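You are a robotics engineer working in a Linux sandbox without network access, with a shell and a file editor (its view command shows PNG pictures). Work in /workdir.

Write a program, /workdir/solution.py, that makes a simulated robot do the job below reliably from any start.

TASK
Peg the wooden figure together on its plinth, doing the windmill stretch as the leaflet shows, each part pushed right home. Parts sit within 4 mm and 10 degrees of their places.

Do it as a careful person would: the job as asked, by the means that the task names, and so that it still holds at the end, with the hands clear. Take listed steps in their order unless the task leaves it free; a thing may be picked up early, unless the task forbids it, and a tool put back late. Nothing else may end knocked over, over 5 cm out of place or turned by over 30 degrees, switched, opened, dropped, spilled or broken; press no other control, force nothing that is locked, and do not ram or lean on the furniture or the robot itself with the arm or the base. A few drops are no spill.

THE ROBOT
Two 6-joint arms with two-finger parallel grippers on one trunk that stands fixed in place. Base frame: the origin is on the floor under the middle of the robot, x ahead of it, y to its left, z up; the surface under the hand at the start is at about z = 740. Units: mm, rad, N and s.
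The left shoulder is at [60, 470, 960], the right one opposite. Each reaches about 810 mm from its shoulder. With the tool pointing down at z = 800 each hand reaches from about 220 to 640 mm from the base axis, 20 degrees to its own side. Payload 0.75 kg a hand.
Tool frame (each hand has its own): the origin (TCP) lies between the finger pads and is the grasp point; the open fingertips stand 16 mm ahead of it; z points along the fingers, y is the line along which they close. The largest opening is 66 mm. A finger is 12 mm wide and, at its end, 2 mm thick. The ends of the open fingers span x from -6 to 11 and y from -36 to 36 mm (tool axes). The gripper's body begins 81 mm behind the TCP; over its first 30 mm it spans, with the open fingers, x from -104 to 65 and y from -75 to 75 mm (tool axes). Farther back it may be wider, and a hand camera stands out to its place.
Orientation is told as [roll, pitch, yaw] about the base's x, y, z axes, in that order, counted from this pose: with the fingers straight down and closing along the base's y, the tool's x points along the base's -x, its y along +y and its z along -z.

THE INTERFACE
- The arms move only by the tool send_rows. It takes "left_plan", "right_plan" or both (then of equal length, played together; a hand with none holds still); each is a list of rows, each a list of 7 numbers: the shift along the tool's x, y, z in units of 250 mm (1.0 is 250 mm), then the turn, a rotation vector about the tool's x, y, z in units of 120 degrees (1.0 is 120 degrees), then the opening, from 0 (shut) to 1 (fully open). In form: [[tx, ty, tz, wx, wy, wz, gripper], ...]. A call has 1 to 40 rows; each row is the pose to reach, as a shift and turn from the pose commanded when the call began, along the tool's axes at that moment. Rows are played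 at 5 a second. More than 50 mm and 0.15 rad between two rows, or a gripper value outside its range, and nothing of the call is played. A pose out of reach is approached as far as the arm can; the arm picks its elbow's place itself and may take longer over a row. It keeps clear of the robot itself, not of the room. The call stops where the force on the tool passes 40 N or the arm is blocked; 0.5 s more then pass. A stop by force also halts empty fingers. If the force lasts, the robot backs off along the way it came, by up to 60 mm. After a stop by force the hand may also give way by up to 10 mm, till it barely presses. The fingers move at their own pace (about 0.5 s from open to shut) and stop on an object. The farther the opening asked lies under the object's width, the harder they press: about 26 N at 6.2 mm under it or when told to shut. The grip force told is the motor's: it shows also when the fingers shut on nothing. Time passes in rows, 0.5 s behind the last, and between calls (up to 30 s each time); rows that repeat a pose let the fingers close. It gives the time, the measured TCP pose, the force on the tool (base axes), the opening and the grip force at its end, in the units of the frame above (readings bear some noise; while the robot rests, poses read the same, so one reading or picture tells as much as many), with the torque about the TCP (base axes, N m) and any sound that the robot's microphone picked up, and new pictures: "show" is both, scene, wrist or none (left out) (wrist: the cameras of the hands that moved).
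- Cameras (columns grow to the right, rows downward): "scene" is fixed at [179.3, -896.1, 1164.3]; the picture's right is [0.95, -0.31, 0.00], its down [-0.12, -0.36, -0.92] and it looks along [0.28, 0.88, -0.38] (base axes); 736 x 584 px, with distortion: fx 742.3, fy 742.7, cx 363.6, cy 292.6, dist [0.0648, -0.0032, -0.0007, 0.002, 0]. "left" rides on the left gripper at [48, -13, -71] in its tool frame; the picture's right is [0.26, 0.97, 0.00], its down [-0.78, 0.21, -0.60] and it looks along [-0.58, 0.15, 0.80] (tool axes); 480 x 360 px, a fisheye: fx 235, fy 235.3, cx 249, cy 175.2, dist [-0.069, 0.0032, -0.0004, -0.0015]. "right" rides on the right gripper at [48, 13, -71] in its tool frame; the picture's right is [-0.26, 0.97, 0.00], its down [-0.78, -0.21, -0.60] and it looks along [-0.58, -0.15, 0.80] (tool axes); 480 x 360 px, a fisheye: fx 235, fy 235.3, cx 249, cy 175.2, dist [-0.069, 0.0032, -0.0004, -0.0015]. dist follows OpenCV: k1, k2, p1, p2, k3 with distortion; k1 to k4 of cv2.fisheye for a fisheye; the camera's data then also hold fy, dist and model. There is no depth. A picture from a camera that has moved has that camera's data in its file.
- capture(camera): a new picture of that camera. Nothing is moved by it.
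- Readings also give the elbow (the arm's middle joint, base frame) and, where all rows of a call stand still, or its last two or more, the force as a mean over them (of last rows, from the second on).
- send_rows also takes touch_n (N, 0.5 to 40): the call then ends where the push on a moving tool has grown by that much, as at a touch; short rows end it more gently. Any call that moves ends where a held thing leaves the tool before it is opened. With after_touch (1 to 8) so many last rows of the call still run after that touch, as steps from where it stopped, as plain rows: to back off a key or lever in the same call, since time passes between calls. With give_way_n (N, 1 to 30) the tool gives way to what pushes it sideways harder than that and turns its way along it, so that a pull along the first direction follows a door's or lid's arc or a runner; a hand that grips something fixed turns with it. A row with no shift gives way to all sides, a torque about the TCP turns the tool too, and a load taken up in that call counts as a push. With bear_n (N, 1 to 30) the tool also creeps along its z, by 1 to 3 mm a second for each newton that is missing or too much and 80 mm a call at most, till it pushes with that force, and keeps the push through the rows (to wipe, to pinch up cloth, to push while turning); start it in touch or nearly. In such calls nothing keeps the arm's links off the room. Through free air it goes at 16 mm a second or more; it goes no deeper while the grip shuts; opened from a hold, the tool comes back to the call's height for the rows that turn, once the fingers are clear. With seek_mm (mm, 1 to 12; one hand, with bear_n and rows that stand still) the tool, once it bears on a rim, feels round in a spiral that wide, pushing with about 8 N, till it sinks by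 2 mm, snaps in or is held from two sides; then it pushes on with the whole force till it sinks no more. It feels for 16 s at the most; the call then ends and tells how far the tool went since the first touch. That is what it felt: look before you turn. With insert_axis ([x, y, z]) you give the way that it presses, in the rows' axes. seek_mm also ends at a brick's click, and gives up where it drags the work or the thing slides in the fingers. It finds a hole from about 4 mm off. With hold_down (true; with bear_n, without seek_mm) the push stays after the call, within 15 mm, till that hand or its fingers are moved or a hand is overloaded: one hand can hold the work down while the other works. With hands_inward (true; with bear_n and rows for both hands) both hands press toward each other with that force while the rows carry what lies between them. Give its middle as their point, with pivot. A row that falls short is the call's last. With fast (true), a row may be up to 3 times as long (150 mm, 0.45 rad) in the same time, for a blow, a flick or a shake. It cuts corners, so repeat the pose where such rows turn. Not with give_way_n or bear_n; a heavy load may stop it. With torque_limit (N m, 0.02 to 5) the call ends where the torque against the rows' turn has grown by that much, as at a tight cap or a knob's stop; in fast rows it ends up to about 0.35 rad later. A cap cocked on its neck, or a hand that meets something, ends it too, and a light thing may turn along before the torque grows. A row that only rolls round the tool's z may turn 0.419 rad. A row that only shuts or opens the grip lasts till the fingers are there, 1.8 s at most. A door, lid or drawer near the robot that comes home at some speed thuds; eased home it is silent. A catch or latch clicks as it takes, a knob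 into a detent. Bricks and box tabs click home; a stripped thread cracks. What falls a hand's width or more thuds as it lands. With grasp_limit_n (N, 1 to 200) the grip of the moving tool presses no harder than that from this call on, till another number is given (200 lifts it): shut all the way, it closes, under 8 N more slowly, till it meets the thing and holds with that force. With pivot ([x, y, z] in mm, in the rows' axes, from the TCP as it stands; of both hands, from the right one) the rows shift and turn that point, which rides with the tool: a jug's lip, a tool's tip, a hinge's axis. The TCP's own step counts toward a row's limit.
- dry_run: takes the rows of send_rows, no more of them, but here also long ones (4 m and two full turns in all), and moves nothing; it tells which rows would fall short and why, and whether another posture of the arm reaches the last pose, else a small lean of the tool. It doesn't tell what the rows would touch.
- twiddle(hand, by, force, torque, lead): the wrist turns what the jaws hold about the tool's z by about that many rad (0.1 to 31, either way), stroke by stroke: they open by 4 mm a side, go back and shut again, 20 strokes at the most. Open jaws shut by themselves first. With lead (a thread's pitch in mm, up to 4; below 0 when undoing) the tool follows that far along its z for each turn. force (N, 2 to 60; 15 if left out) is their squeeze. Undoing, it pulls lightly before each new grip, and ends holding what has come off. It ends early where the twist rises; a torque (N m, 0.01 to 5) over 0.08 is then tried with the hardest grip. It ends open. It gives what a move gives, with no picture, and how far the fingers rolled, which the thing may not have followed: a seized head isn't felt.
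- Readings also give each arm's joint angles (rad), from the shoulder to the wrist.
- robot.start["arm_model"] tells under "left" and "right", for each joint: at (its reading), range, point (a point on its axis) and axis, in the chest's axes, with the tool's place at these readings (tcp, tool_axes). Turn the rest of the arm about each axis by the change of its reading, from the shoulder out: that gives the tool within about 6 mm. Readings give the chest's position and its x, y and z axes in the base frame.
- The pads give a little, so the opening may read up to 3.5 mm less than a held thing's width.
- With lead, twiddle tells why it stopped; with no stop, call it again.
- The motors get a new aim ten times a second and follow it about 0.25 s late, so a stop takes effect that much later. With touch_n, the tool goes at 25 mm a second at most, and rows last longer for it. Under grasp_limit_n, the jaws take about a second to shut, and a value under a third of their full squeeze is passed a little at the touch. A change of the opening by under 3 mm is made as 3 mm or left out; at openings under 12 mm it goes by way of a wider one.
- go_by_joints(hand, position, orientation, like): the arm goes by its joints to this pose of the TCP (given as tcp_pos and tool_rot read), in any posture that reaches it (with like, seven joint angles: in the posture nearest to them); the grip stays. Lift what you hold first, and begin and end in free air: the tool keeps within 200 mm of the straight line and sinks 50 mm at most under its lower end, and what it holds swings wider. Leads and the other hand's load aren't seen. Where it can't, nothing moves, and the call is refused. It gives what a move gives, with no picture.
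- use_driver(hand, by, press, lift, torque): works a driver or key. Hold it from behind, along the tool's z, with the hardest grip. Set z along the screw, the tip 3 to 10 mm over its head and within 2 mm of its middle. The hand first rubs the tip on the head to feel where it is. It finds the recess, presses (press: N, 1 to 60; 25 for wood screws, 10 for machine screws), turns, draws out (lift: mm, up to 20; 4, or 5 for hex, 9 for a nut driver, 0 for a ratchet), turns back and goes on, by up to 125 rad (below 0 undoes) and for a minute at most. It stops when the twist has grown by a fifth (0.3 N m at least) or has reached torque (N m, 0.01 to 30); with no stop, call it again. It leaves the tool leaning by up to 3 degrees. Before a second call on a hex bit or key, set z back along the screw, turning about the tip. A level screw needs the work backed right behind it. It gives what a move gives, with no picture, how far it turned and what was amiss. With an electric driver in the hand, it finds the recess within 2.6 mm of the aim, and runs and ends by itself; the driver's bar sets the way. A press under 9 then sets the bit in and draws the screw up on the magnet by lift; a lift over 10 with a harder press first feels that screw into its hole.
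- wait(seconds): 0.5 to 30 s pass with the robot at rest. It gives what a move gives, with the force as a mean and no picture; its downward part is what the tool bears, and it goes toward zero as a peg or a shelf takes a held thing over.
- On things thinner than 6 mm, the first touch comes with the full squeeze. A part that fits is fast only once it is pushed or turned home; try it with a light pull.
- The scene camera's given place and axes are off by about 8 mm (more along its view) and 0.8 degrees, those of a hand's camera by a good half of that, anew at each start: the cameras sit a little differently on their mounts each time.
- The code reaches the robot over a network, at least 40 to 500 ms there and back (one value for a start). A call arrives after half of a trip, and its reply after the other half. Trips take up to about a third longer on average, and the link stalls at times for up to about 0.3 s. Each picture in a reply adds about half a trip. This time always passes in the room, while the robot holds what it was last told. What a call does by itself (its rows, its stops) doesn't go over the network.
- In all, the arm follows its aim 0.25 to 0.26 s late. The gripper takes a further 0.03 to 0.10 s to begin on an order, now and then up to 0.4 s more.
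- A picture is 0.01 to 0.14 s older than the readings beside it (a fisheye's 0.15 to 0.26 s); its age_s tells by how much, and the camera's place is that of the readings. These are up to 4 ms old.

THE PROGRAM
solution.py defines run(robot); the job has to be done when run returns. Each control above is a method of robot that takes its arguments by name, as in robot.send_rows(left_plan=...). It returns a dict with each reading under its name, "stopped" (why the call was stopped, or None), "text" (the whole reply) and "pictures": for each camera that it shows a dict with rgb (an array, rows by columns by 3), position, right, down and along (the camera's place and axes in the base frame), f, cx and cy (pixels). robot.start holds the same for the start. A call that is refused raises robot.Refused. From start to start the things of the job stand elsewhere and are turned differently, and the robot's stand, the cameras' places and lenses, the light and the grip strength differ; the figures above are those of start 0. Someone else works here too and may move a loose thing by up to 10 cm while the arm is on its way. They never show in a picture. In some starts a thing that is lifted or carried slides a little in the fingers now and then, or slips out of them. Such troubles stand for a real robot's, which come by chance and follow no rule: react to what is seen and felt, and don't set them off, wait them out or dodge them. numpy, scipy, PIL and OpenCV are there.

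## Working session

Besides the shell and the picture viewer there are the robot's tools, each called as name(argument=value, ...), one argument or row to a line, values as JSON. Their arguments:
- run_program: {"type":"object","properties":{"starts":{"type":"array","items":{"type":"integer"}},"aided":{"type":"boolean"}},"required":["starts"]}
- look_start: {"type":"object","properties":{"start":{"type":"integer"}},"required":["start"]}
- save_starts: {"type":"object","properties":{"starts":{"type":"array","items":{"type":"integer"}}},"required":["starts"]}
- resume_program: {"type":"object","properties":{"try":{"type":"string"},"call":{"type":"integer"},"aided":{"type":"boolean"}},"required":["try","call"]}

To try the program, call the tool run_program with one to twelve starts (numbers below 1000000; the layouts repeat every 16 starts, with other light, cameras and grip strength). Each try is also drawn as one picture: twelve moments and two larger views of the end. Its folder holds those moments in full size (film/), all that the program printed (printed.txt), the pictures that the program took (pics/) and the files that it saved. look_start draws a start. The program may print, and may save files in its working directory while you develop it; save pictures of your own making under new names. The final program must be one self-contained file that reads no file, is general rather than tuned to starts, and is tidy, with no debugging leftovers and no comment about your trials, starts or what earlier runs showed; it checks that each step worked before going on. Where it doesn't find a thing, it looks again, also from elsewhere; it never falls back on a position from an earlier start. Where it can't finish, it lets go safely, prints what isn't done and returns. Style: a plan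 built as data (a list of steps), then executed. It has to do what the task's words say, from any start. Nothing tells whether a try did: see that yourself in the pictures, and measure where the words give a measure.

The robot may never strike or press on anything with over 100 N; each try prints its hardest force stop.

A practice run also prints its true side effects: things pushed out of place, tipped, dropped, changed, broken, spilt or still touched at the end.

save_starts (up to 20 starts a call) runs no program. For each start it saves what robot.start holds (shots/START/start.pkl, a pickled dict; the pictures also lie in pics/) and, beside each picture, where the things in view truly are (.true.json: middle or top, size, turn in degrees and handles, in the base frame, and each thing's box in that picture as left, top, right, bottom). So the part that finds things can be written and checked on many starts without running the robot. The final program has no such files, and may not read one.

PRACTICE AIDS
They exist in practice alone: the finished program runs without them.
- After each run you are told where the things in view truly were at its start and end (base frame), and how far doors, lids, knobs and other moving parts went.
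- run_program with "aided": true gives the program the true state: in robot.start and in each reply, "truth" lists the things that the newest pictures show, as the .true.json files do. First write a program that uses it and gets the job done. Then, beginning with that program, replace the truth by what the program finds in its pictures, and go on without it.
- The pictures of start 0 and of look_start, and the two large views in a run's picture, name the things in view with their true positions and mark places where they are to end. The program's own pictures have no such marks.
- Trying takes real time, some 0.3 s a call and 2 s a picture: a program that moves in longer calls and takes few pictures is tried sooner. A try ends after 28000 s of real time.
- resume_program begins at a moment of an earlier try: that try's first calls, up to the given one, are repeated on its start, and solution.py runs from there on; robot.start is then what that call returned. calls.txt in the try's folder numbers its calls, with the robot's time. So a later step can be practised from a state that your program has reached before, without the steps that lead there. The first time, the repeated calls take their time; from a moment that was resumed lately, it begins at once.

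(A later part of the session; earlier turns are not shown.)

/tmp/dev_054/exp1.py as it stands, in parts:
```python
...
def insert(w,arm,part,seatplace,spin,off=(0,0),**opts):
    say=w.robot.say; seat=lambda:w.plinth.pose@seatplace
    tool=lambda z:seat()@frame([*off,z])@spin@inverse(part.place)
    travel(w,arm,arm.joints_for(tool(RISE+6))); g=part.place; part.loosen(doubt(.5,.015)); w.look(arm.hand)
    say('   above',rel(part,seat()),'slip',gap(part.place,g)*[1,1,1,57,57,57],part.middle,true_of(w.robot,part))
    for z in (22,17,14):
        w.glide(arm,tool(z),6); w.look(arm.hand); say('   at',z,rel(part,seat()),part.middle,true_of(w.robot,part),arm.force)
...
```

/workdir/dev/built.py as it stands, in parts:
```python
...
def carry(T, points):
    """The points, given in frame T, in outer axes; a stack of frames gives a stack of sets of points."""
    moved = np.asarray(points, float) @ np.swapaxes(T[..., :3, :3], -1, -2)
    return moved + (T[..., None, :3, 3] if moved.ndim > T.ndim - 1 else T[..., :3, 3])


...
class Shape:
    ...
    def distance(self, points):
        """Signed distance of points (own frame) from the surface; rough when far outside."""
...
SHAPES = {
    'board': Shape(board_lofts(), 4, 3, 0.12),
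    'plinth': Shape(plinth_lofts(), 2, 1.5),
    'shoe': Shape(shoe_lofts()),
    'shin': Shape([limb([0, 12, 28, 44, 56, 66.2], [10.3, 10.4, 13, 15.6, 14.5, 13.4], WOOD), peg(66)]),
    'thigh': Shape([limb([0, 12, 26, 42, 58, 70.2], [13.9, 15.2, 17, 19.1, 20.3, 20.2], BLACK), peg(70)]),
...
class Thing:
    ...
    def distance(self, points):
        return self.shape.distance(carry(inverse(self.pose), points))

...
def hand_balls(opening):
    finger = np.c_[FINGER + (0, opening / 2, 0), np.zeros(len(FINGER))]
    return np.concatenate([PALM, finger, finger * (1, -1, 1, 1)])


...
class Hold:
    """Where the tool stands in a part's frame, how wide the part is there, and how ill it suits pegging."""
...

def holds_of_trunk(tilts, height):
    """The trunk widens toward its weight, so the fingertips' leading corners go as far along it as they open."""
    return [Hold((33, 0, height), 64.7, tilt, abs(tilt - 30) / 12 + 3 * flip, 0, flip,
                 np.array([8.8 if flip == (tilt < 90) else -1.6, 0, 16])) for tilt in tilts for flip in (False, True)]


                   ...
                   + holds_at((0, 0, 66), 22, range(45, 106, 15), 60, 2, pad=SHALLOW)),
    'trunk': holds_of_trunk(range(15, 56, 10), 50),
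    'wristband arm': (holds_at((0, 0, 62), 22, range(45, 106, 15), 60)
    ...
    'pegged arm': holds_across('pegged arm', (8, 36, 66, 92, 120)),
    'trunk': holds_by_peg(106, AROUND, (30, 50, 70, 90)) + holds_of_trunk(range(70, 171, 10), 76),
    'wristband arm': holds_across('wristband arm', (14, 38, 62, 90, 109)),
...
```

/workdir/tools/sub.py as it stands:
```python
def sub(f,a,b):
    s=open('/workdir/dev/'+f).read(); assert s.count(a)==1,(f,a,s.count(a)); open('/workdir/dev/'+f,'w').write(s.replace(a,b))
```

```bash
cd /workdir && cat dev/world.py dev/room.py
```

```text
from arm import *

# ---------------------------------------------------------------- the robot and what it sees


class Trouble(Exception):
    """A step did not work as planned."""


class World:
    """The robot, its cameras and the kit, kept up to date from every reply and picture."""

    def __init__(self, robot):
        self.robot, self.belief, self.rng = robot, Belief(), np.random.default_rng(0)
        self.arms = {hand: Arm(self.belief, hand, robot.start) for hand in ('left', 'right')}
        self.cameras = {hand: arm.camera for hand, arm in self.arms.items()}
        scene = told_pose(robot.start['pictures']['scene'])
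        self.cameras['scene'] = Thing(self.belief, 'camera', scene, doubt(8, 0.012))
        self.greens, self.highlights = {}, dict.fromkeys(self.cameras, 10)
        self.things, self.traces, self.failed_grips = [], [], []
        self.board = self.plinth = None

    def other(self, arm):
        return self.arms['left' if arm.hand == 'right' else 'right']

    def add(self, kind, carrier, pose, deviations):
        place = pose if carrier is None else inverse(carrier.pose) @ pose
        self.things.append(Thing(self.belief, kind, place, deviations, carrier))
        return self.things[-1]

    def loose(self, kind=None):
        """The parts that lie about, neither held nor built in."""
        return [thing for thing in self.things[2:] if thing.carrier is self.board and kind in (None, thing.kind)]

    def figure(self):
        """The parts that are built in."""
        return [thing for thing in self.things if thing.carrier is self.plinth]

    def view(self, name, picture=None, masked=True):
        """A picture of that camera, brightened if the camera is a dim one, with the robot taken out of it."""
        if picture is None:
            picture = self.robot.capture(camera=name)['pictures'][name]
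        self.highlights[name] = max(self.highlights[name], np.percentile(np.mean(picture['rgb'], -1), 97))
        view = View(picture, self.cameras[name], self.greens.get(name), max(1, 150 / self.highlights[name]))
        for arm in self.arms.values():
            if arm.hand != name:
                centres, radii = arm.balls(arm.q[None], arm.opening)
                view.mask_balls(np.c_[centres[0], radii + 4][radii > 0])
            for finger in arm.fingers if masked else ():
                points, levels = finger.shape.points, finger.shape.lofts[0].levels
                for low, high in zip(levels[:-1], levels[1:]):
                    view.mask(carry(finger.pose, points[(low <= points[:, 2]) & (points[:, 2] <= high)]), 2)
        return view

    def coarse_guess(self, view):
        """The errors with which the board's green and the plinth's black mat best fill their places in the view."""
        things, eye, covariance = (self.board, self.plinth), view.pose[:3, 3], self.belief.covariance
        link = np.concatenate([self.belief.link(view, thing) for thing in things])
        variances, ways = np.linalg.eigh(link @ covariance @ link.T)
        ways, deviations = ways[:, variances > 1e-7], np.sqrt(variances[variances > 1e-7])
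        rows, columns = (7 * index for index in np.nonzero(view.clear[::7, ::7]))
        rays, chance = view.rays(np.c_[columns, rows]).astype(np.float32), view.chance(rows, columns)
        # What is dark or coloured may stand before the board; the white table does not.
        as_board, as_mat = 1.2 * chance[GREEN] - 0.8 * chance[WHITE] - 0.2, 0.6 * chance[BLACK] - chance[GREEN] - 0.3

        def covered(index, draws, height, middle, half):
            pose, steps = things[index].pose, (draws * deviations @ ways.T)[:, 6 * index:6 * index + 6]
            turns = Rotation.from_rotvec(steps[:, 3:]).as_matrix()
            back = inverse(frame(pose[:3, 3] + steps[:, :3], turns @ pose[:3, :3]))
            start, way = carry(back, eye).astype(np.float32)[..., None], back[:, :3, :3].astype(np.float32) @ rays.T
            spots = start[:, :2] + way[:, :2] * (height - start[:, 2:]) / np.minimum(way[:, 2:], -1e-3)
            return (np.abs(spots[:, 0] - middle[0]) < half[0]) & (np.abs(spots[:, 1] - middle[1]) < half[1])

        draws = np.zeros((1, len(deviations)))
        for size in (1.1, 0.6, 0.4, 0.25, 0.15, 0.1, 0.06, 0.03):
            more = np.repeat(draws, 400 // len(draws), 0)
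            draws = np.concatenate([draws, more + size * self.rng.normal(size=more.shape)])
            green = covered(0, draws, 0, BOARD_MIDDLE, BOARD_HALF) & ~covered(1, draws, 8, (0, 0), (97, 77))
            fits = green @ as_board + covered(1, draws, 18, (0, 0), (85, 65)) @ as_mat - np.square(draws).sum(1)
            draws = draws[np.argsort(-fits)[:10]]
        return covariance @ link.T @ ways @ (draws[0] / deviations)

    def absorb(self, views):
        """Corrects the belief by the views; one in which the plinth may lie far off is first fitted by colours."""
        link = self.belief.link(views[0], self.plinth)[:3]
        far = np.linalg.norm(self.plinth.middle - views[0].pose[:3, 3])
        scatter = np.sqrt(np.trace(link @ self.belief.covariance @ link.T)) / far
        reach, guess = (10, self.coarse_guess(views[0])) if scatter * views[0].focal[0] > 8 else (24, 0)
        self.traces = self.belief.absorb(views, self.things, self.things, reach, guess)
        return views

    def look(self, *names, enough=0.35):
        """Takes and absorbs views; where a hand finds less than enough of the plinth's edges, its arm is doubted."""
        self.board.loosen(doubt([0.05, 0.05, 0], [0, 0, 1e-4]))
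        views = self.absorb([self.view(name) for name in names])
        share, count = self.seen(self.plinth, views[0])
        if names[0] in self.arms and share < enough and count > 50:
            arm = self.arms[names[0]]
            self.reconsider(views, arm.slots, np.r_[arm.LASTING / 3, arm.LOCAL * 2])
        return views

    def reconsider(self, views, slots, deviations):
        """Doubts these errors anew, if the views last absorbed then fit clearly better; tells whether they do."""
        matches = sum(trace.matches() for trace in self.traces)
        self.belief.retract()
        covariance = self.belief.covariance.copy()
        self.belief.fade(slots, 1, deviations)
        self.absorb(views)
        if sum(trace.matches() for trace in self.traces) > 1.15 * matches + 15:
            return True
        self.belief.retract()
        self.belief.covariance = covariance
        self.absorb(views)
        return False

    def seen(self, thing, view=None):
        """The share of the thing's edges that the last look, or this view of it, found, and how many were in sight."""
        traces = [trace for trace in self.traces if trace.thing is thing and view in (None, trace.view)]
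        count = sum(len(trace.points) for trace in traces)
        return sum(trace.matches() for trace in traces) / max(count, 1), count

    def lacks(self, thing):
        """Whether the last look should have shown the thing, and did not."""
        share, count = self.seen(thing)
        return share < 0.15 and count > 25

    def find_fingers(self, arm):
        """Learns how the hand's camera sits on its mount from where it sees the fingers."""
        view = self.view(arm.hand, masked=False)
        self.belief.absorb([view], arm.fingers, arm.fingers)

    def send(self, arm, rows, **options):
        reply = self.robot.send_rows(**{arm.hand + '_plan': rows}, **options)
        for each in self.arms.values():
            each.read(reply)
        if reply['stopped']:
            arm.slack = np.zeros(6)
        return reply

    def follow(self, arm, aims):
        """Sends the joint aims after the first, which is the present one."""
        for first in range(0, len(aims) - 1, 40):
            stopped = self.send(arm, arm.rows(aims[first], aims[first + 1:first + 41]))['stopped']
            if stopped:
                raise Trouble(f'the {arm.hand} arm stopped: {stopped}')
            if arm.held is not None and arm.opening < EMPTY:
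                raise Trouble(f'the {arm.held.kind} has left the fingers')

    def move(self, arm, path, pace=30, rest=1, corners=False):
        """Leads the arm along a joint path at this many millimetres a row."""
        aims = arm.aims(subdivided(np.array([arm.q, *np.repeat(path, 1 + corners, 0)]), pace, pace / 250))
        self.follow(arm, np.concatenate([aims[:1], subdivided(aims, 45, 0.135), np.repeat(aims[-1:], rest, 0)]))

    def line(self, arm, goal):
        """The joint path that takes the tool straight to the goal."""
        step = gap(goal, arm.pose)
        count = int(max(np.linalg.norm(step[:3]) / 10, np.linalg.norm(step[3:]) / 0.05)) + 1
        path = arm.joints_for(np.array([nudged(arm.pose, step * (i + 1) / count) for i in range(count)]))
        if joint_margin(path).min() < -0.13 or np.abs(np.diff([arm.q, *path], axis=0)).max() > 0.7:
            raise Trouble(f'the {arm.hand} arm cannot reach that far')
        return path

    def glide(self, arm, goal, pace=12):
        self.move(arm, self.line(arm, goal), pace)

    def inch(self, arm, goal, askew=np.inf, stiffness=15):
        """A short glide without the shoulder, whose friction is too coarse; gives how far each joint trails its aim.

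        Where that would leave the tool more than askew radians off, the shoulder has to take part.
        """
        q = arm.joints_near(goal, arm.q[1], stiffness)
        if stride(arm.pose_at(q), goal)[1] > askew:
            self.glide(arm, goal, 3)
            return arm.slack
        aims = arm.aims(subdivided(np.array([arm.q, q]), 2, 0.015))
        aims[1:, 1], arm.slack[1] = arm.q[1], 0
        self.follow(arm, np.concatenate([aims, aims[-1:]]))
        return aims[-1] - arm.q

    def set_fingers(self, arm, opening, **options):
        arm.opening_asked = float(np.clip(opening, 0, FULL_OPENING))
        return self.send(arm, arm.rows(arm.q, np.array([arm.q] * 2)), **options)
from world import *

# ---------------------------------------------------------------- keeping clear

ROOMY, CRUISE, INSET, STAND_FRONT = 22, 168, 80, 190
SKINS = {kind: thinned(shape.points, 7) for kind, shape in SHAPES.items() if kind != 'board'}


def surroundings(world, points, slim):
    """Distance from the table, the leaflets behind the board, the things beside it and the robot's stand."""
    x, y, z = np.moveaxis(carry(inverse(world.board.pose), points), -1, 0)
    over_board = (np.abs(x - BOARD_MIDDLE[0]) < BOARD_HALF[0] + 3) & (np.abs(y - BOARD_MIDDLE[1]) < BOARD_HALF[1] + 3)
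    ground = np.where(over_board, z, z + BOARD_THICKNESS)
    leaflets = 0.87 * (215 + 60 * slim + 0.55 * z - x)
    beside = np.maximum(y + 345 + 60 * slim, z - 45)
    stand = np.maximum(points[..., 0] - STAND_FRONT, points[..., 2] - 840)
    return np.minimum(np.minimum(ground, leaflets), np.minimum(beside, stand))


def room_from(things, points, radii):
    """The least distance of each set of balls from these things."""
    room = np.full(points.shape[:-1], ROOMY + 5.0)
    for thing in things:
        local = carry(inverse(thing.pose), points)
        near = np.maximum(thing.shape.low - local, local - thing.shape.high).max(-1) - radii < ROOMY + 5
        if near.any():
            gaps = thing.shape.distance(local[near]) - np.broadcast_to(radii, near.shape)[near]
            room[near] = np.minimum(room[near], gaps)
    return room.min(-1)


def room_for(world, things, points, radii):
    return np.minimum((surroundings(world, points, radii == 0) - radii).min(-1), room_from(things, points, radii))


def standing(world, *but):
    """The things that no hand holds."""
    return [thing for thing in world.things if thing not in but and not isinstance(thing.carrier, Arm)]


def room_between(points, radii, others, other_radii):
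    big, other_big = radii > 0, other_radii > 0
    others = np.concatenate([others[other_big], thinned(others[~other_big], 25)])
    other_radii = np.r_[other_radii[other_big], np.full(len(others) - other_big.sum(), 14)]
    keep = big | (np.arange(len(radii)) % 4 == 0)
    far = cdist(points[:, keep].reshape(-1, 3), others) - other_radii
    return (far.min(1).reshape(len(points), -1) - radii[keep]).min(1)


def with_load(arm, q, opening, load):
    points, radii = arm.balls(q, opening)
    if load is not None:
        kind, grip = load
        points = np.concatenate([points, carry(arm.pose_at(q) @ grip, SKINS[kind])], 1)
        radii = np.r_[radii, np.zeros(len(SKINS[kind]))]
    return points, radii


def kind_held(arm):
    return None if arm.held is None else arm.held.kind


def load_of(arm):
    return None if arm.held is None else (arm.held.kind, arm.held.place)


def room_of(world, arm, q):
    """The room that the arm and its load have in each posture, the other arm standing as it does."""
    other = world.other(arm)
    points, radii = with_load(arm, q, arm.opening, load_of(arm))
    others, other_radii = with_load(other, other.q[None], other.opening, load_of(other))
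    return np.minimum(room_for(world, standing(world), points, radii),
                      room_between(points, radii, others[0], other_radii) - 15)


# ---------------------------------------------------------------- routes

JOINT_REACH = np.array([600, 600, 450, 200, 230, 110])


def way_length(a, b):
    return np.linalg.norm((b - a) * JOINT_REACH, axis=-1)


def inward(world, points):
    """The level shifts that bring these points well over the board, where what falls stays on the table."""
    local = carry(inverse(world.board.pose), points)[..., :2] - BOARD_MIDDLE
    return (np.clip(local, INSET - BOARD_HALF, BOARD_HALF - INSET) - local) @ world.board.pose[:3, :2].T


def overhang(world, arm, q):
    """How far the hand's load is beyond the place from which it would still fall on the board."""
    outside = np.linalg.norm(inward(world, arm.pose_at(q)[..., :3, 3]), axis=-1) - INSET + 30
    return np.maximum(0, outside) * (arm.held is not None)


def ways_out(world, arm, q):
    """Postures with the tool drawn up and back from where q has it, and, with a load, in over the board."""
    tool = arm.pose_at(q)
    shifts = [np.array([0, 0, up]) - back * tool[:3, 2] for back in (0, 50, 110) for up in (0, 50, 95, 140, 200)]
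    shift = inward(world, tool[:3, 3])
    if arm.held is not None and shift.any():
        shifts += [np.array([0, 0, up]) + share * shift for share in (0.5, 1) for up in (0, 25, 50, 95, 140)]
    return [way for way in arm.joints_for(shifted(tool, np.array(shifts[1:]))) if joint_margin(way) > -0.05]


def tucked(world, arm, q):
    """Roomy postures with the shoulder angle of q: some close by, and some in which the shoulder can lift."""
    sizes = world.rng.uniform(0.2, 1, (1500, 1)) * (0.25, 0, 0.3, 0.9, 0.8, 0.4)
    near = np.clip(q + world.rng.normal(size=sizes.shape) * sizes, JOINT_LOW, JOINT_HIGH)
    near[:, 1], postures = q[1], []
    costs = way_length(near, q) + 15 * overhang(world, arm, near)
    for weight in (0, 4000):
        best = near[np.argsort(costs + weight * overload(near, kind_held(arm)))[:200:2]]
        postures.extend(best[room_of(world, arm, best) > ROOMY][::2][:10])
    return postures


def way_costs(world, arm, postures, strain):
    """The cost of going straight from each posture to each other, the shoulder lifting an overload up to strain."""
    def awkwardness(q):
        at = arm.pose_at(q)[..., :3, 3]
        height = at[..., 2] - hang - world.board.pose[2, 3]
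        outward = np.linalg.norm(inward(world, at), axis=-1)
        exposure = np.maximum(0, height - CRUISE) / 30 + outward * np.abs(height + 20) / 300
        if kind_held(arm) == 'trunk':
            exposure += 6 * np.maximum(0, 0.7 - (arm.pose_at(q) @ arm.held.place)[..., 2, 2])
        return np.maximum(0, CRUISE - height) / 20 + exposure * (arm.held is not None) + overhang(world, arm, q) / 3

    hang = 0 if arm.held is None else arm.pose[2, 3] - carry(arm.held.pose, SKINS[arm.held.kind])[:, 2].min()
    a, b = np.broadcast_arrays(postures[:, None], postures)
    ends, between = awkwardness(postures), awkwardness(0.72 * a + 0.28 * b)
    awkward = (ends[:, None] + ends + 5 * (between + between.T)) / 12
    toil = np.max([overload(q, kind_held(arm)) for q in (a, (a + b) / 2, b)], 0) * ((a - b)[..., 1] > 0.01)
    return np.where(toil > strain, np.inf, way_length(a, b) * (1 + awkward) + 20000 * toil + 60)


def drawn_in(world, arm, path):
    """Postures beside those of the path in which the load overhangs, with the load farther in over the board."""
    q = subdivided(path, 15, 0.1)
    q = q[overhang(world, arm, q) > 5]
    if not len(q):
        return []
    tools = arm.pose_at(q[world.rng.integers(len(q), size=120)])
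    shares, jitters = world.rng.uniform(0, 1, (120, 1)), world.rng.normal(0, 25, (120, 3))
    near = arm.joints_for(shifted(tools, shares * (inward(world, tools[:, :3, 3]) + jitters)))
    near = near[joint_margin(near) > -0.05]
    return near[room_of(world, arm, near) > 12][:40] if len(near) else []


def route(world, arm, goal):
    """Corners of a clear joint path to the goal: above the parts, tight only near its ends, easy on the shoulder."""
    start, rng = arm.q, world.rng
    at_start, at_goal = room_of(world, arm, np.array([start, goal]))
    nodes, clear, blocked = [start, goal, *ways_out(world, arm, start), *ways_out(world, arm, goal)], set(), set()

    def is_clear(a, b):
        q = np.linspace(a, b, int(way_length(a, b) / 14) + 2)
        needed = np.minimum(at_start + 0.15 * way_length(q, start), at_goal + 0.15 * way_length(q, goal)) - 3
        needed = np.minimum(needed, ROOMY)
        return all((room_of(world, arm, q[i::3]) >= needed[i::3]).all() for i in range(min(3, len(q))))

    def search(strain, tries):
        postures = np.array(nodes)
        costs = way_costs(world, arm, postures, strain)
        for _ in range(tries):
            for pair in blocked:
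                costs[pair] = costs[pair[::-1]] = np.inf
            far, before = dijkstra(costs.T, indices=1, return_predecessors=True)
            if np.isinf(far[0]):
                break
            order = [0]
            while order[-1] != 1:
                order.append(before[order[-1]])
            for pair in zip(order[:-1], order[1:]):
                if pair not in clear and not is_clear(*postures[list(pair)]):
                    blocked.add(pair)
                    break
                clear.add(pair)
            else:
                return list(postures[order])
        return []

    for extra, strain in ((0, 0.2), (20, 0.2), (20, 0.25), (40, 0.4), (80, 0.6), (100, np.inf)):
        for end in (start, goal):
            if overload(end, kind_held(arm)) > 0:
                nodes.extend(tucked(world, arm, end))
        if extra:
            centres = np.linspace(start, goal, 5)[rng.integers(5, size=extra * 2)] - (0, 0.35, 0, 0, 0, 0)
            fresh = np.clip(rng.normal(centres, (0.3, 0.35, 0.4, 0.4, 0.4, 0.4)), JOINT_LOW, JOINT_HIGH)
            nodes.extend(fresh[room_of(world, arm, fresh) > ROOMY][:extra])
        path = search(strain, 100 + 6 * extra)
        if path:
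            break
    else:
        raise Trouble(f'there is no clear way for the {arm.hand} arm')
    for _ in range(3):
        safer = drawn_in(world, arm, path)
        if len(safer):
            nodes.extend(safer)
            path = search(strain, 150) or path
    return np.array(path[1:])


def travel(world, arm, goal):
    world.move(arm, route(world, arm, goal), 26 if arm.held else 36, rest=2, corners=True)
```

```bash
cd /workdir && rm -f dev/hook.py dev/resume.txt && cp -r dev /tmp/dev_062 && python3 - <<'E'
import sys; sys.path.insert(0,'tools'); sys.path.insert(0,'dev')
from sub import sub
sub('holds.py','''def holds_of_trunk(tilts, height):
    """The trunk widens toward its weight, so the fingertips' leading corners go as far along it as they open."""
    return [Hold((33, 0, height), 64.7,''','''def holds_of_trunk(tilts):
    """The trunk widens toward its weight, so the fingertips' leading corners go as far along it as they open."""
    return [Hold((32, 0, 61), 64.7,''')
sub('holds.py',"holds_of_trunk(range(15, 56, 10), 50)","holds_of_trunk(range(15, 56, 10))")
sub('holds.py',"holds_of_trunk(range(70, 171, 10), 76)","holds_of_trunk(range(70, 171, 10))")
E
python3 tools/build.py && cat tools/trunks.py tools/gripstats.py && python3 - <<'E'
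import sys; sys.path.insert(0,'/workdir/dev')
from built import *
for x,z in ((33,50),(32,61),(31,61),(33,76)):
  out=[]
  for tilt in (15,25,35,45,55,70,90,120,150,170):
    for flip in (0,1):
        h=Hold((x,0,z),64.7,tilt,0,0,flip,np.array([8.8 if flip == (tilt < 90) else -1.6, 0, 16]))
        b=hand_balls(66); p=carry(h.tool,b[:,:3]); d=SHAPES['trunk'].distance(p)-b[:,3]
        out.append('%.1f/%.0f'%(d[b[:,3]==0].min(), d[b[:,3]>0].min()))
  print(x,z,' '.join(out))
E
```

```text
2595 lines
import sys; sys.path[:0]=['/workdir/dev']
from harness import *
import glob,re
for d in sorted(glob.glob('/workdir/runs/0[3-9]*')):
    if not os.path.exists(d+'/log.pkl') or not os.path.exists(d+'/notes.txt') or d.split('/')[-1][:3]<sys.argv[1]: continue
    N=open(d+'/notes.txt').read().split('\n'); L=pickle.load(open(d+'/log.pkl','rb'))
    idx=[i for i,l in enumerate(N) if '== take' in l]+[len(N)]
    for a,b in zip(idx[:-1],idx[1:]):
        m=re.match(r'\[(\d+)\] == take trunk (left|right) tilt (\S+) .*-> (.*)',N[a])
        if not m: continue
        S=N[a:b]; h=m[2]; num=lambda l:int(l[1:l.index(']')])
        hold=[l for l in S if '   holds' in l]; tr=[l.split('TROUBLE')[1][:40] for l in S if 'TROUBLE' in l]
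        if not hold: print(d[-11:],m[1],h,m[3],'no grasp',tr); continue
        nh=num(hold[0]); br=[i for i,l in enumerate(S) if '- bring' in l]
        sw=[(num(l),float(re.search(r'grip\[(.*?)\]',l)[1].split()[4])) for l in S if 'look' in l and 'grip[' in l]
        go=[num(l) for l in S if '- let go' in l]; end=go[0] if go else num([l for l in S if l.startswith('[')][-1])
        op=[L[n][2].get(h+'_gripper_width') for n in range(nh,end) if L[n][0]=='send_rows']
        nb=num(S[br[0]]) if br else 0
        print(d[-11:],m[1],h[0],m[3],m[4][:4],'F%.0f'%float(hold[0].split('[')[2].split(',')[0]),'op',op[0],op[min(8,len(op)-1)],op[-1],'swing',[round(x) for n,x in sw if n<=nb][-1:],[round(x) for n,x in sw if n>nb][:4],'calls',end-nh,tr[:1])
import re,glob,numpy as np,os
rows=[]
for d in sorted(glob.glob('/workdir/runs/*')):
    f=d+'/notes.txt'
    if not os.path.exists(f): continue
    t=open(f).read()
    if 'INJECT' in t: continue
    g=[float(x) for x in re.findall(r'holds [\d.]+ grip \[[\d.]+, ([\d.]+)\]',t)]
    if len(g)<3: continue
    cur=None; takes={}; slips={}
    for l in t.split('\n'):
        m=re.search(r'== take (\D+?) (left|right)',l)
        if m: cur=m[1]; takes[cur]=takes.get(cur,0)+1
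        if 'TROUBLE' in l and ('left the tool' in l or 'left the fingers' in l): slips[cur]=slips.get(cur,0)+1
    rows.append((np.median(g),os.path.basename(d),takes.get('trunk',0),slips))
for r in sorted(rows,key=lambda r:r[0]): print('%.1f'%r[0],*r[1:])
33 50 3.8/12 4.0/13 3.8/12 4.7/11 4.0/13 5.2/12 4.9/13 5.2/11 4.9/12 5.2/12 5.2/10 5.2/9 5.2/8 5.2/8 5.2/16 5.2/16 5.4/17 5.2/17 5.2/23 5.2/19
32 61 3.8/20 4.7/20 4.0/20 5.2/19 4.7/21 5.2/19 4.7/22 5.2/19 5.2/17 5.2/22 5.2/10 5.2/15 5.2/9 5.2/9 5.2/11 5.2/13 5.2/10 4.0/10 4.7/16 3.8/11
31 61 4.0/20 5.2/20 4.7/20 5.2/19 4.7/22 5.2/19 5.2/22 5.2/19 5.2/18 5.2/22 5.2/11 5.2/16 5.2/9 5.2/9 5.2/12 5.2/13 5.2/10 4.7/10 5.2/16 4.0/12
33 76 5.4/30 6.8/31 5.4/30 6.8/30 5.6/31 6.1/30 6.1/32 5.4/29 5.6/26 5.2/31 5.2/12 5.2/23 5.6/6 5.2/8 5.2/3 5.2/9 4.9/-2 4.0/-2 3.8/5 3.8/-2
```

```bash
cd /workdir && cp dev/stub.txt solution.py && cat solution.py
```

```text
import sys; sys.path.insert(0,'/workdir/dev')
from harness import run_logged as run
```

run_program(
  starts=[223,1073,63,36,217,220,222,210,213],
  aided=true,
)

```text
start 223: the program ran to its end; ended at 1386 s after 815 calls; force stops 0; side effects: none; picture: runs/063_start223/film.png
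truly, at the start (base frame, mm): toy shoe middle [360.0, 94.0, 766.0], turned 5.0 degrees; toy shoe middle [423.0, -417.0, 766.0], turned -2.0 degrees; figure shin middle [435.0, 32.0, 787.0], turned -92.0 degrees; figure shin middle [331.0, -168.0, 787.0], turned -113.0 degrees; figure thigh middle [651.0, 137.0, 789.0], turned -89.0 degrees; figure thigh middle [405.0, -240.0, 789.0], turned -163.0 degrees; hip block middle [536.0, -274.0, 771.0], turned 87.0 degrees; pegged arm middle [600.0, 140.0, 821.0], turned -90.0 degrees; figure trunk middle [548.0, 50.0, 807.0], turned -90.0 degrees; wristband arm middle [610.0, -380.0, 813.0], turned -90.0 degrees; figure head middle [623.0, -127.0, 780.0], turned -10.0 degrees; massage knob middle [341.0, -740.0, 753.0], turned 90.0 degrees; massage knob middle [341.0, -680.0, 753.0], turned 90.0 degrees; massage knob middle [341.0, -800.0, 753.0], turned 90.0 degrees; massage knob middle [341.0, -620.0, 753.0], turned 90.0 degrees; machine housing middle [461.0, -710.0, 765.0], turned -90.0 degrees
truly, at the end (base frame, mm): toy shoe middle [501.0, -158.0, 784.0], turned -90.0 degrees; toy shoe middle [501.0, -92.0, 784.0], turned -90.0 degrees; figure shin middle [515.0, -158.0, 829.0], turned -127.0 degrees; figure thigh middle [515.0, -158.0, 897.0], turned -179.0 degrees; figure thigh middle [515.0, -92.0, 897.0], turned -32.0 degrees; hip block middle [515.0, -125.0, 949.0], turned 90.0 degrees; pegged arm middle [415.0, -125.0, 839.0], turned -58.0 degrees; figure trunk middle [454.0, -125.0, 960.0], turned -90.0 degrees; wristband arm middle [415.0, -125.0, 1071.0], turned -35.0 degrees; figure head middle [356.0, -125.0, 961.0], turned 97.0 degrees; kneading disc middle [370.0, -525.0, 751.0], turned -90.0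 degrees; massage knob middle [341.0, -620.0, 753.0], turned 90.0 degrees; massage knob middle [341.0, -680.0, 753.0], turned 90.0 degrees; kneading disc middle [488.0, -525.0, 751.0], turned -90.0 degrees; massage knob middle [341.0, -740.0, 753.0], turned 90.0 degrees; machine housing middle [461.0, -710.0, 765.0], turned -90.0 degrees
the figure is built

start 1073: the program ran to its end; ended at 1247 s after 655 calls; force stops 0; side effects: none; picture: runs/063_start1073/film.png
truly, at the start (base frame, mm): toy shoe middle [440.0, 51.0, 766.0], turned -77.0 degrees; toy shoe middle [373.0, -437.0, 764.0], turned 177.0 degrees; figure shin middle [458.0, 124.0, 787.0], turned 134.0 degrees; figure shin middle [588.0, -378.0, 787.0], turned 146.0 degrees; figure thigh middle [369.0, 9.0, 789.0], turned -180.0 degrees; figure thigh middle [692.0, -135.0, 789.0], turned 75.0 degrees; hip block middle [617.0, -291.0, 771.0], turned -36.0 degrees; pegged arm middle [650.0, 140.0, 821.0], turned -90.0 degrees; figure trunk middle [598.0, 50.0, 807.0], turned -90.0 degrees; wristband arm middle [660.0, -380.0, 813.0], turned -90.0 degrees; figure head middle [380.0, -282.0, 780.0], turned -76.0 degrees; massage knob middle [391.0, -740.0, 753.0], turned 90.0 degrees; massage knob middle [391.0, -800.0, 753.0], turned 90.0 degrees; massage knob middle [391.0, -680.0, 753.0], turned 90.0 degrees; massage knob middle [391.0, -620.0, 753.0], turned 90.0 degrees; machine housing middle [511.0, -710.0, 765.0], turned -90.0 degrees
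truly, at the end (base frame, mm): toy shoe middle [551.0, -159.0, 784.0], turned -88.0 degrees; toy shoe middle [551.0, -92.0, 784.0], turned -89.0 degrees; figure shin middle [565.0, -158.0, 829.0], turned 157.0 degrees; figure shin middle [565.0, -92.0, 829.0], turned -159.0 degrees; figure thigh middle [565.0, -158.0, 897.0], turned -122.0 degrees; figure thigh middle [565.0, -92.0, 897.0], turned 93.0 degrees; hip block middle [565.0, -124.0, 949.0], turned 89.0 degrees; pegged arm middle [465.0, -125.0, 839.0], turned -66.0 degrees; figure trunk middle [504.0, -125.0, 959.0], turned -90.0 degrees; wristband arm middle [465.0, -125.0, 1071.0], turned -44.0 degrees; figure head middle [407.0, -125.0, 962.0], turned 60.0 degrees; kneading disc middle [420.0, -525.0, 751.0], turned -90.0 degrees; massage knob middle [391.0, -620.0, 753.0], turned 90.0 degrees; massage knob middle [391.0, -680.0, 753.0], turned 90.0 degrees; kneading disc middle [538.0, -525.0, 751.0], turned -90.0 degrees; massage knob middle [391.0, -740.0, 753.0], turned 90.0 degrees
the figure is built

start 63: the program ran to its end; ended at 1064 s after 670 calls; force stops 0; side effects: none; picture: runs/063_start63/film.png
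truly, at the start (base frame, mm): toy shoe middle [360.0, 94.0, 766.0], turned 5.0 degrees; toy shoe middle [423.0, -417.0, 766.0], turned -2.0 degrees; figure shin middle [435.0, 32.0, 787.0], turned -92.0 degrees; figure shin middle [331.0, -168.0, 787.0], turned -113.0 degrees; figure thigh middle [651.0, 137.0, 789.0], turned -89.0 degrees; figure thigh middle [405.0, -240.0, 789.0], turned -163.0 degrees; hip block middle [536.0, -274.0, 771.0], turned 87.0 degrees; pegged arm middle [600.0, 140.0, 821.0], turned -90.0 degrees; figure trunk middle [548.0, 50.0, 807.0], turned -90.0 degrees; wristband arm middle [610.0, -380.0, 813.0], turned -90.0 degrees; figure head middle [623.0, -127.0, 780.0], turned -10.0 degrees; weighted plinth middle [460.0, -125.0, 763.0], turned -90.0 degrees; figure kit board middle [485.0, -125.0, 778.0], turned -90.0 degrees; kneading disc middle [370.0, -525.0, 751.0], turned -90.0 degrees; kneading disc middle [488.0, -525.0, 751.0], turned -90.0 degrees
truly, at the end (base frame, mm): toy shoe middle [501.0, -158.0, 784.0], turned -90.0 degrees; toy shoe middle [501.0, -92.0, 784.0], turned -89.0 degrees; figure shin middle [516.0, -158.0, 829.0], turned -118.0 degrees; figure shin middle [515.0, -91.0, 829.0], turned -57.0 degrees; figure thigh middle [516.0, -157.0, 897.0], turned -3.0 degrees; figure thigh middle [516.0, -91.0, 897.0], turned -75.0 degrees; hip block middle [516.0, -124.0, 949.0], turned 90.0 degrees; pegged arm middle [415.0, -125.0, 839.0], turned -101.0 degrees; figure trunk middle [454.0, -125.0, 959.0], turned -89.0 degrees; wristband arm middle [416.0, -125.0, 1071.0], turned -26.0 degrees; figure head middle [358.0, -126.0, 961.0], turned 97.0 degrees; kneading disc middle [370.0, -525.0, 751.0], turned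 -90.0 degrees; massage knob middle [341.0, -620.0, 753.0], turned 90.0 degrees; massage knob middle [341.0, -680.0, 753.0], turned 90.0 degrees; kneading disc middle [488.0, -525.0, 751.0], turned -90.0 degrees; massage knob middle [341.0, -740.0, 753.0], turned 90.0 degrees
the figure is built

start 36: the program ran to its end; ended at 996 s after 686 calls; force stops 0; side effects: none; picture: runs/063_start36/film.png
truly, at the start (base frame, mm): toy shoe middle [320.0, -99.0, 766.0], turned 147.0 degrees; toy shoe middle [525.0, -332.0, 766.0], turned -137.0 degrees; figure shin middle [412.0, 51.0, 787.0], turned -161.0 degrees; figure shin middle [405.0, -315.0, 787.0], turned -155.0 degrees; figure thigh middle [536.0, 146.0, 789.0], turned -96.0 degrees; figure thigh middle [550.0, -417.0, 789.0], turned -88.0 degrees; hip block middle [623.0, -172.0, 771.0], turned -87.0 degrees; pegged arm middle [600.0, 140.0, 821.0], turned -90.0 degrees; figure trunk middle [548.0, 50.0, 807.0], turned -90.0 degrees; wristband arm middle [610.0, -380.0, 813.0], turned -90.0 degrees; figure head middle [540.0, -251.0, 780.0], turned 169.0 degrees; weighted plinth middle [460.0, -125.0, 763.0], turned -90.0 degrees; figure kit board middle [485.0, -125.0, 778.0], turned -90.0 degrees; kneading disc middle [370.0, -525.0, 751.0], turned -90.0 degrees
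truly, at the end (base frame, mm): toy shoe middle [501.0, -92.0, 784.0], turned -90.0 degrees; toy shoe middle [501.0, -157.0, 784.0], turned -92.0 degrees; figure shin middle [516.0, -158.0, 829.0], turned 145.0 degrees; figure shin middle [515.0, -92.0, 829.0], turned -72.0 degrees; figure thigh middle [515.0, -157.0, 897.0], turned -134.0 degrees; figure thigh middle [515.0, -91.0, 897.0], turned -19.0 degrees; hip block middle [515.0, -124.0, 949.0], turned -90.0 degrees; pegged arm middle [415.0, -125.0, 839.0], turned -72.0 degrees; figure trunk middle [454.0, -125.0, 960.0], turned -90.0 degrees; wristband arm middle [416.0, -125.0, 1071.0], turned -22.0 degrees; figure head middle [358.0, -125.0, 961.0], turned -90.0 degrees; kneading disc middle [370.0, -525.0, 751.0], turned -90.0 degrees; massage knob middle [341.0, -620.0, 753.0], turned 90.0 degrees; massage knob middle [341.0, -680.0, 753.0], turned 90.0 degrees; kneading disc middle [488.0, -525.0, 751.0], turned -90.0 degrees
the figure is built

start 217: the program ran to its end; ended at 1620 s after 1002 calls; force stops 0; side effects: none; picture: runs/063_start217/film.png
truly, at the start (base frame, mm): toy shoe middle [323.0, -106.0, 766.0], turned -172.0 degrees; toy shoe middle [523.0, -206.0, 766.0], turned 146.0 degrees; figure shin middle [329.0, 115.0, 787.0], turned -3.0 degrees; figure shin middle [594.0, 5.0, 787.0], turned -5.0 degrees; figure thigh middle [486.0, 217.0, 789.0], turned 13.0 degrees; figure thigh middle [627.0, -105.0, 789.0], turned 55.0 degrees; hip block middle [600.0, -220.0, 771.0], turned -90.0 degrees; pegged arm middle [600.0, 190.0, 821.0], turned -90.0 degrees; figure trunk middle [438.0, 69.0, 789.0], turned 86.0 degrees; wristband arm middle [610.0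, -330.0, 813.0], turned -90.0 degrees; figure head middle [561.0, -357.0, 780.0], turned 86.0 degrees; weighted plinth middle [460.0, -75.0, 763.0], turned -90.0 degrees; figure kit board middle [485.0, -75.0, 778.0], turned -90.0 degrees; kneading disc middle [370.0, -475.0, 751.0], turned -90.0 degrees; kneading disc middle [488.0, -475.0, 751.0], turned -90.0 degrees; massage knob middle [341.0, -570.0, 753.0], turned 90.0 degrees
truly, at the end (base frame, mm): toy shoe middle [501.0, -108.0, 784.0], turned -90.0 degrees; toy shoe middle [501.0, -42.0, 784.0], turned -90.0 degrees; figure shin middle [515.0, -42.0, 829.0], turned -84.0 degrees; figure shin middle [515.0, -108.0, 829.0], turned -94.0 degrees; figure thigh middle [515.0, -42.0, 897.0], turned 56.0 degrees; figure thigh middle [516.0, -108.0, 897.0], turned 57.0 degrees; hip block middle [515.0, -74.0, 949.0], turned 90.0 degrees; pegged arm middle [415.0, -75.0, 839.0], turned -59.0 degrees; figure trunk middle [454.0, -75.0, 959.0], turned -90.0 degrees; wristband arm middle [416.0, -75.0, 1071.0], turned 7.0 degrees; figure head middle [357.0, -76.0, 961.0], turned -84.0 degrees; kneading disc middle [370.0, -475.0, 751.0], turned -90.0 degrees; massage knob middle [341.0, -570.0, 753.0], turned 90.0 degrees; massage knob middle [341.0, -630.0, 753.0], turned 90.0 degrees; kneading disc middle [488.0, -475.0, 751.0], turned -90.0 degrees; massage knob middle [341.0, -690.0, 753.0], turned 90.0 degrees
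the figure is built

start 220: the program ran to its end; ended at 1844 s after 1059 calls; force stops 0; side effects: none; picture: runs/063_start220/film.png
truly, at the start (base frame, mm): toy shoe middle [591.0, -65.0, 766.0], turned -169.0 degrees; toy shoe middle [545.0, -356.0, 766.0], turned 174.0 degrees; figure shin middle [533.0, 223.0, 787.0], turned -161.0 degrees; figure shin middle [438.0, -209.0, 787.0], turned 12.0 degrees; figure thigh middle [646.0, 133.0, 789.0], turned 77.0 degrees; figure thigh middle [320.0, -151.0, 789.0], turned -17.0 degrees; hip block middle [600.0, -220.0, 771.0], turned -90.0 degrees; pegged arm middle [600.0, 190.0, 821.0], turned -90.0 degrees; figure trunk middle [488.0, 67.0, 789.0], turned 85.0 degrees; wristband arm middle [610.0, -330.0, 813.0], turned -90.0 degrees; figure head middle [319.0, -65.0, 780.0], turned -14.0 degrees; weighted plinth middle [460.0, -75.0, 763.0], turned -90.0 degrees; figure kit board middle [485.0, -75.0, 778.0], turned -90.0 degrees
truly, at the end (base frame, mm): toy shoe middle [501.0, -108.0, 784.0], turned -90.0 degrees; toy shoe middle [501.0, -42.0, 784.0], turned -88.0 degrees; figure shin middle [515.0, -108.0, 829.0], turned 178.0 degrees; figure shin middle [516.0, -42.0, 829.0], turned 89.0 degrees; figure thigh middle [515.0, -108.0, 897.0], turned 98.0 degrees; figure thigh middle [516.0, -41.0, 897.0], turned -171.0 degrees; hip block middle [516.0, -75.0, 949.0], turned -91.0 degrees; pegged arm middle [415.0, -75.0, 839.0], turned -112.0 degrees; figure trunk middle [454.0, -75.0, 959.0], turned -90.0 degrees; wristband arm middle [416.0, -75.0, 1071.0], turned -31.0 degrees; figure head middle [358.0, -76.0, 962.0], turned 86.0 degrees; massage knob middle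 [341.0, -570.0, 753.0], turned 90.0 degrees; kneading disc middle [370.0, -475.0, 751.0], turned -90.0 degrees; massage knob middle [341.0, -630.0, 753.0], turned 90.0 degrees; kneading disc middle [488.0, -475.0, 751.0], turned -90.0 degrees; massage knob middle [341.0, -690.0, 753.0], turned 90.0 degrees
the figure is built

start 222: the program ran to its end; ended at 1741 s after 887 calls; force stops 0; side effects: none; picture: runs/063_start222/film.png
truly, at the start (base frame, mm): toy shoe middle [596.0, -109.0, 766.0], turned 155.0 degrees; toy shoe middle [277.0, -402.0, 766.0], turned 13.0 degrees; figure shin middle [367.0, 165.0, 787.0], turned 112.0 degrees; figure shin middle [462.0, -313.0, 787.0], turned -81.0 degrees; figure thigh middle [478.0, 150.0, 789.0], turned -25.0 degrees; figure thigh middle [374.0, -492.0, 759.0], turned -7.0 degrees; hip block middle [545.0, -255.0, 771.0], turned -2.0 degrees; pegged arm middle [550.0, 140.0, 821.0], turned -90.0 degrees; figure trunk middle [439.0, 34.0, 789.0], turned 84.0 degrees; wristband arm middle [560.0, -380.0, 813.0], turned -90.0 degrees; figure head middle [312.0, 3.0, 780.0], turned -52.0 degrees; weighted plinth middle [410.0, -125.0, 763.0], turned -90.0 degrees; figure kit board middle [435.0, -125.0, 778.0], turned -90.0 degrees; figure leaflet middle [771.0, -185.0, 873.0], turned -97.0 degrees; kneading disc middle [439.0, -525.0, 751.0], turned -90.0 degrees; idler gear middle [545.0, -510.0, 750.0], turned -90.0 degrees
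truly, at the end (base frame, mm): toy shoe middle [452.0, -158.0, 784.0], turned -90.0 degrees; toy shoe middle [451.0, -92.0, 784.0], turned -89.0 degrees; figure shin middle [466.0, -158.0, 829.0], turned 174.0 degrees; figure shin middle [466.0, -92.0, 829.0], turned 116.0 degrees; figure thigh middle [466.0, -158.0, 897.0], turned -159.0 degrees; figure thigh middle [466.0, -91.0, 897.0], turned 35.0 degrees; hip block middle [466.0, -124.0, 949.0], turned 90.0 degrees; pegged arm middle [365.0, -125.0, 839.0], turned -99.0 degrees; figure trunk middle [404.0, -125.0, 959.0], turned -90.0 degrees; wristband arm middle [366.0, -125.0, 1071.0], turned 17.0 degrees; figure head middle [308.0, -126.0, 962.0], turned -91.0 degrees; kneading disc middle [319.0, -526.0, 751.0], turned -91.0 degrees; massage knob middle [291.0, -620.0, 753.0], turned 90.0 degrees; kneading disc middle [435.0, -524.0, 751.0], turned -87.0 degrees; massage knob middle [291.0, -680.0, 753.0], turned 90.0 degrees; idler gear middle [545.0, -510.0, 750.0], turned -90.0 degrees
the figure is built

start 210: the program ran to its end; ended at 579 s after 241 calls; force stops 0; side effects: none; picture: runs/063_start210/film.png
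truly, at the start (base frame, mm): toy shoe middle [361.0, -4.0, 766.0], turned 36.0 degrees; toy shoe middle [276.0, -243.0, 766.0], turned -169.0 degrees; figure shin middle [503.0, 110.0, 787.0], turned 5.0 degrees; figure shin middle [337.0, -311.0, 787.0], turned 165.0 degrees; figure thigh middle [392.0, 118.0, 789.0], turned 145.0 degrees; figure thigh middle [424.0, -465.0, 789.0], turned -139.0 degrees; hip block middle [549.0, -339.0, 771.0], turned -111.0 degrees; pegged arm middle [550.0, 90.0, 821.0], turned -90.0 degrees; figure trunk middle [498.0, 0.0, 807.0], turned -90.0 degrees; wristband arm middle [560.0, -430.0, 813.0], turned -90.0 degrees; figure head middle [549.0, -166.0, 780.0], turned 129.0 degrees; weighted plinth middle [410.0, -175.0, 763.0], turned -90.0 degrees; figure kit board middle [435.0, -175.0, 778.0], turned -90.0 degrees
truly, at the end (base frame, mm): toy shoe middle [451.0, -142.0, 784.0], turned -90.0 degrees; toy shoe middle [276.0, -243.0, 766.0], turned -169.0 degrees; figure shin middle [503.0, 110.0, 787.0], turned 5.0 degrees; figure shin middle [337.0, -311.0, 787.0], turned 165.0 degrees; figure thigh middle [392.0, 118.0, 789.0], turned 145.0 degrees; figure thigh middle [424.0, -465.0, 789.0], turned -139.0 degrees; hip block middle [549.0, -339.0, 771.0], turned -111.0 degrees; pegged arm middle [550.0, 90.0, 821.0], turned -90.0 degrees; figure trunk middle [498.0, 0.0, 807.0], turned -90.0 degrees; wristband arm middle [560.0, -430.0, 813.0], turned -90.0 degrees; figure head middle [549.0, -166.0, 780.0], turned 129.0 degrees; kneading disc middle [320.0, -575.0, 751.0], turned -90.0 degrees; kneading disc middle [438.0, -575.0, 751.0], turned -90.0 degrees; massage knob middle [291.0, -670.0, 753.0], turned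 90.0 degrees; massage knob middle [291.0, -730.0, 753.0], turned 90.0 degrees; idler gear middle [545.0, -560.0, 750.0], turned -90.0 degrees
not done: right shoe, left shin, right shin, left thigh, right thigh, hip block, pegged arm, trunk, wristband arm, head

start 213: the program ran to its end; ended at 1281 s after 791 calls; force stops 0; side effects: none; picture: runs/063_start213/film.png
truly, at the start (base frame, mm): toy shoe middle [407.0, 239.0, 766.0], turned -93.0 degrees; toy shoe middle [652.0, -288.0, 762.0], turned -88.0 degrees; figure shin middle [326.0, 7.0, 787.0], turned 120.0 degrees; figure shin middle [361.0, -288.0, 779.0], turned 3.0 degrees; figure thigh middle [402.0, 167.0, 789.0], turned -27.0 degrees; figure thigh middle [507.0, -210.0, 789.0], turned 115.0 degrees; hip block middle [591.0, -124.0, 771.0], turned 85.0 degrees; pegged arm middle [600.0, 290.0, 821.0], turned -90.0 degrees; figure trunk middle [548.0, 200.0, 807.0], turned -90.0 degrees; wristband arm middle [610.0, -230.0, 813.0], turned -90.0 degrees; figure head middle [320.0, 72.0, 780.0], turned 15.0 degrees; massage knob middle [341.0, -650.0, 753.0], turned 90.0 degrees; massage knob middle [341.0, -590.0, 753.0], turned 90.0 degrees; massage knob middle [341.0, -530.0, 753.0], turned 90.0 degrees; machine housing middle [461.0, -560.0, 765.0], turned -90.0 degrees; machine cover middle [438.0, -778.0, 752.0], turned 0.0 degrees
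truly, at the end (base frame, mm): toy shoe middle [501.0, 59.0, 784.0], turned -90.0 degrees; toy shoe middle [501.0, -7.0, 784.0], turned -90.0 degrees; figure shin middle [515.0, 59.0, 829.0], turned 178.0 degrees; figure shin middle [515.0, -7.0, 829.0], turned -103.0 degrees; figure thigh middle [514.0, 59.0, 897.0], turned -116.0 degrees; figure thigh middle [515.0, -8.0, 897.0], turned -130.0 degrees; hip block middle [515.0, 26.0, 949.0], turned -89.0 degrees; pegged arm middle [415.0, 25.0, 839.0], turned -17.0 degrees; figure trunk middle [453.0, 25.0, 960.0], turned -90.0 degrees; wristband arm middle [415.0, 25.0, 1071.0], turned 6.0 degrees; figure head middle [357.0, 25.0, 961.0], turned -80.0 degrees; massage knob middle [341.0, -470.0, 753.0], turned 90.0 degrees; massage knob middle [341.0, -530.0, 753.0], turned 90.0 degrees; massage knob middle [341.0, -590.0, 753.0], turned 90.0 degrees; kneading disc middle [370.0, -375.0, 751.0], turned -90.0 degrees; massage knob middle [341.0, -650.0, 753.0], turned 90.0 degrees
the figure is built
```

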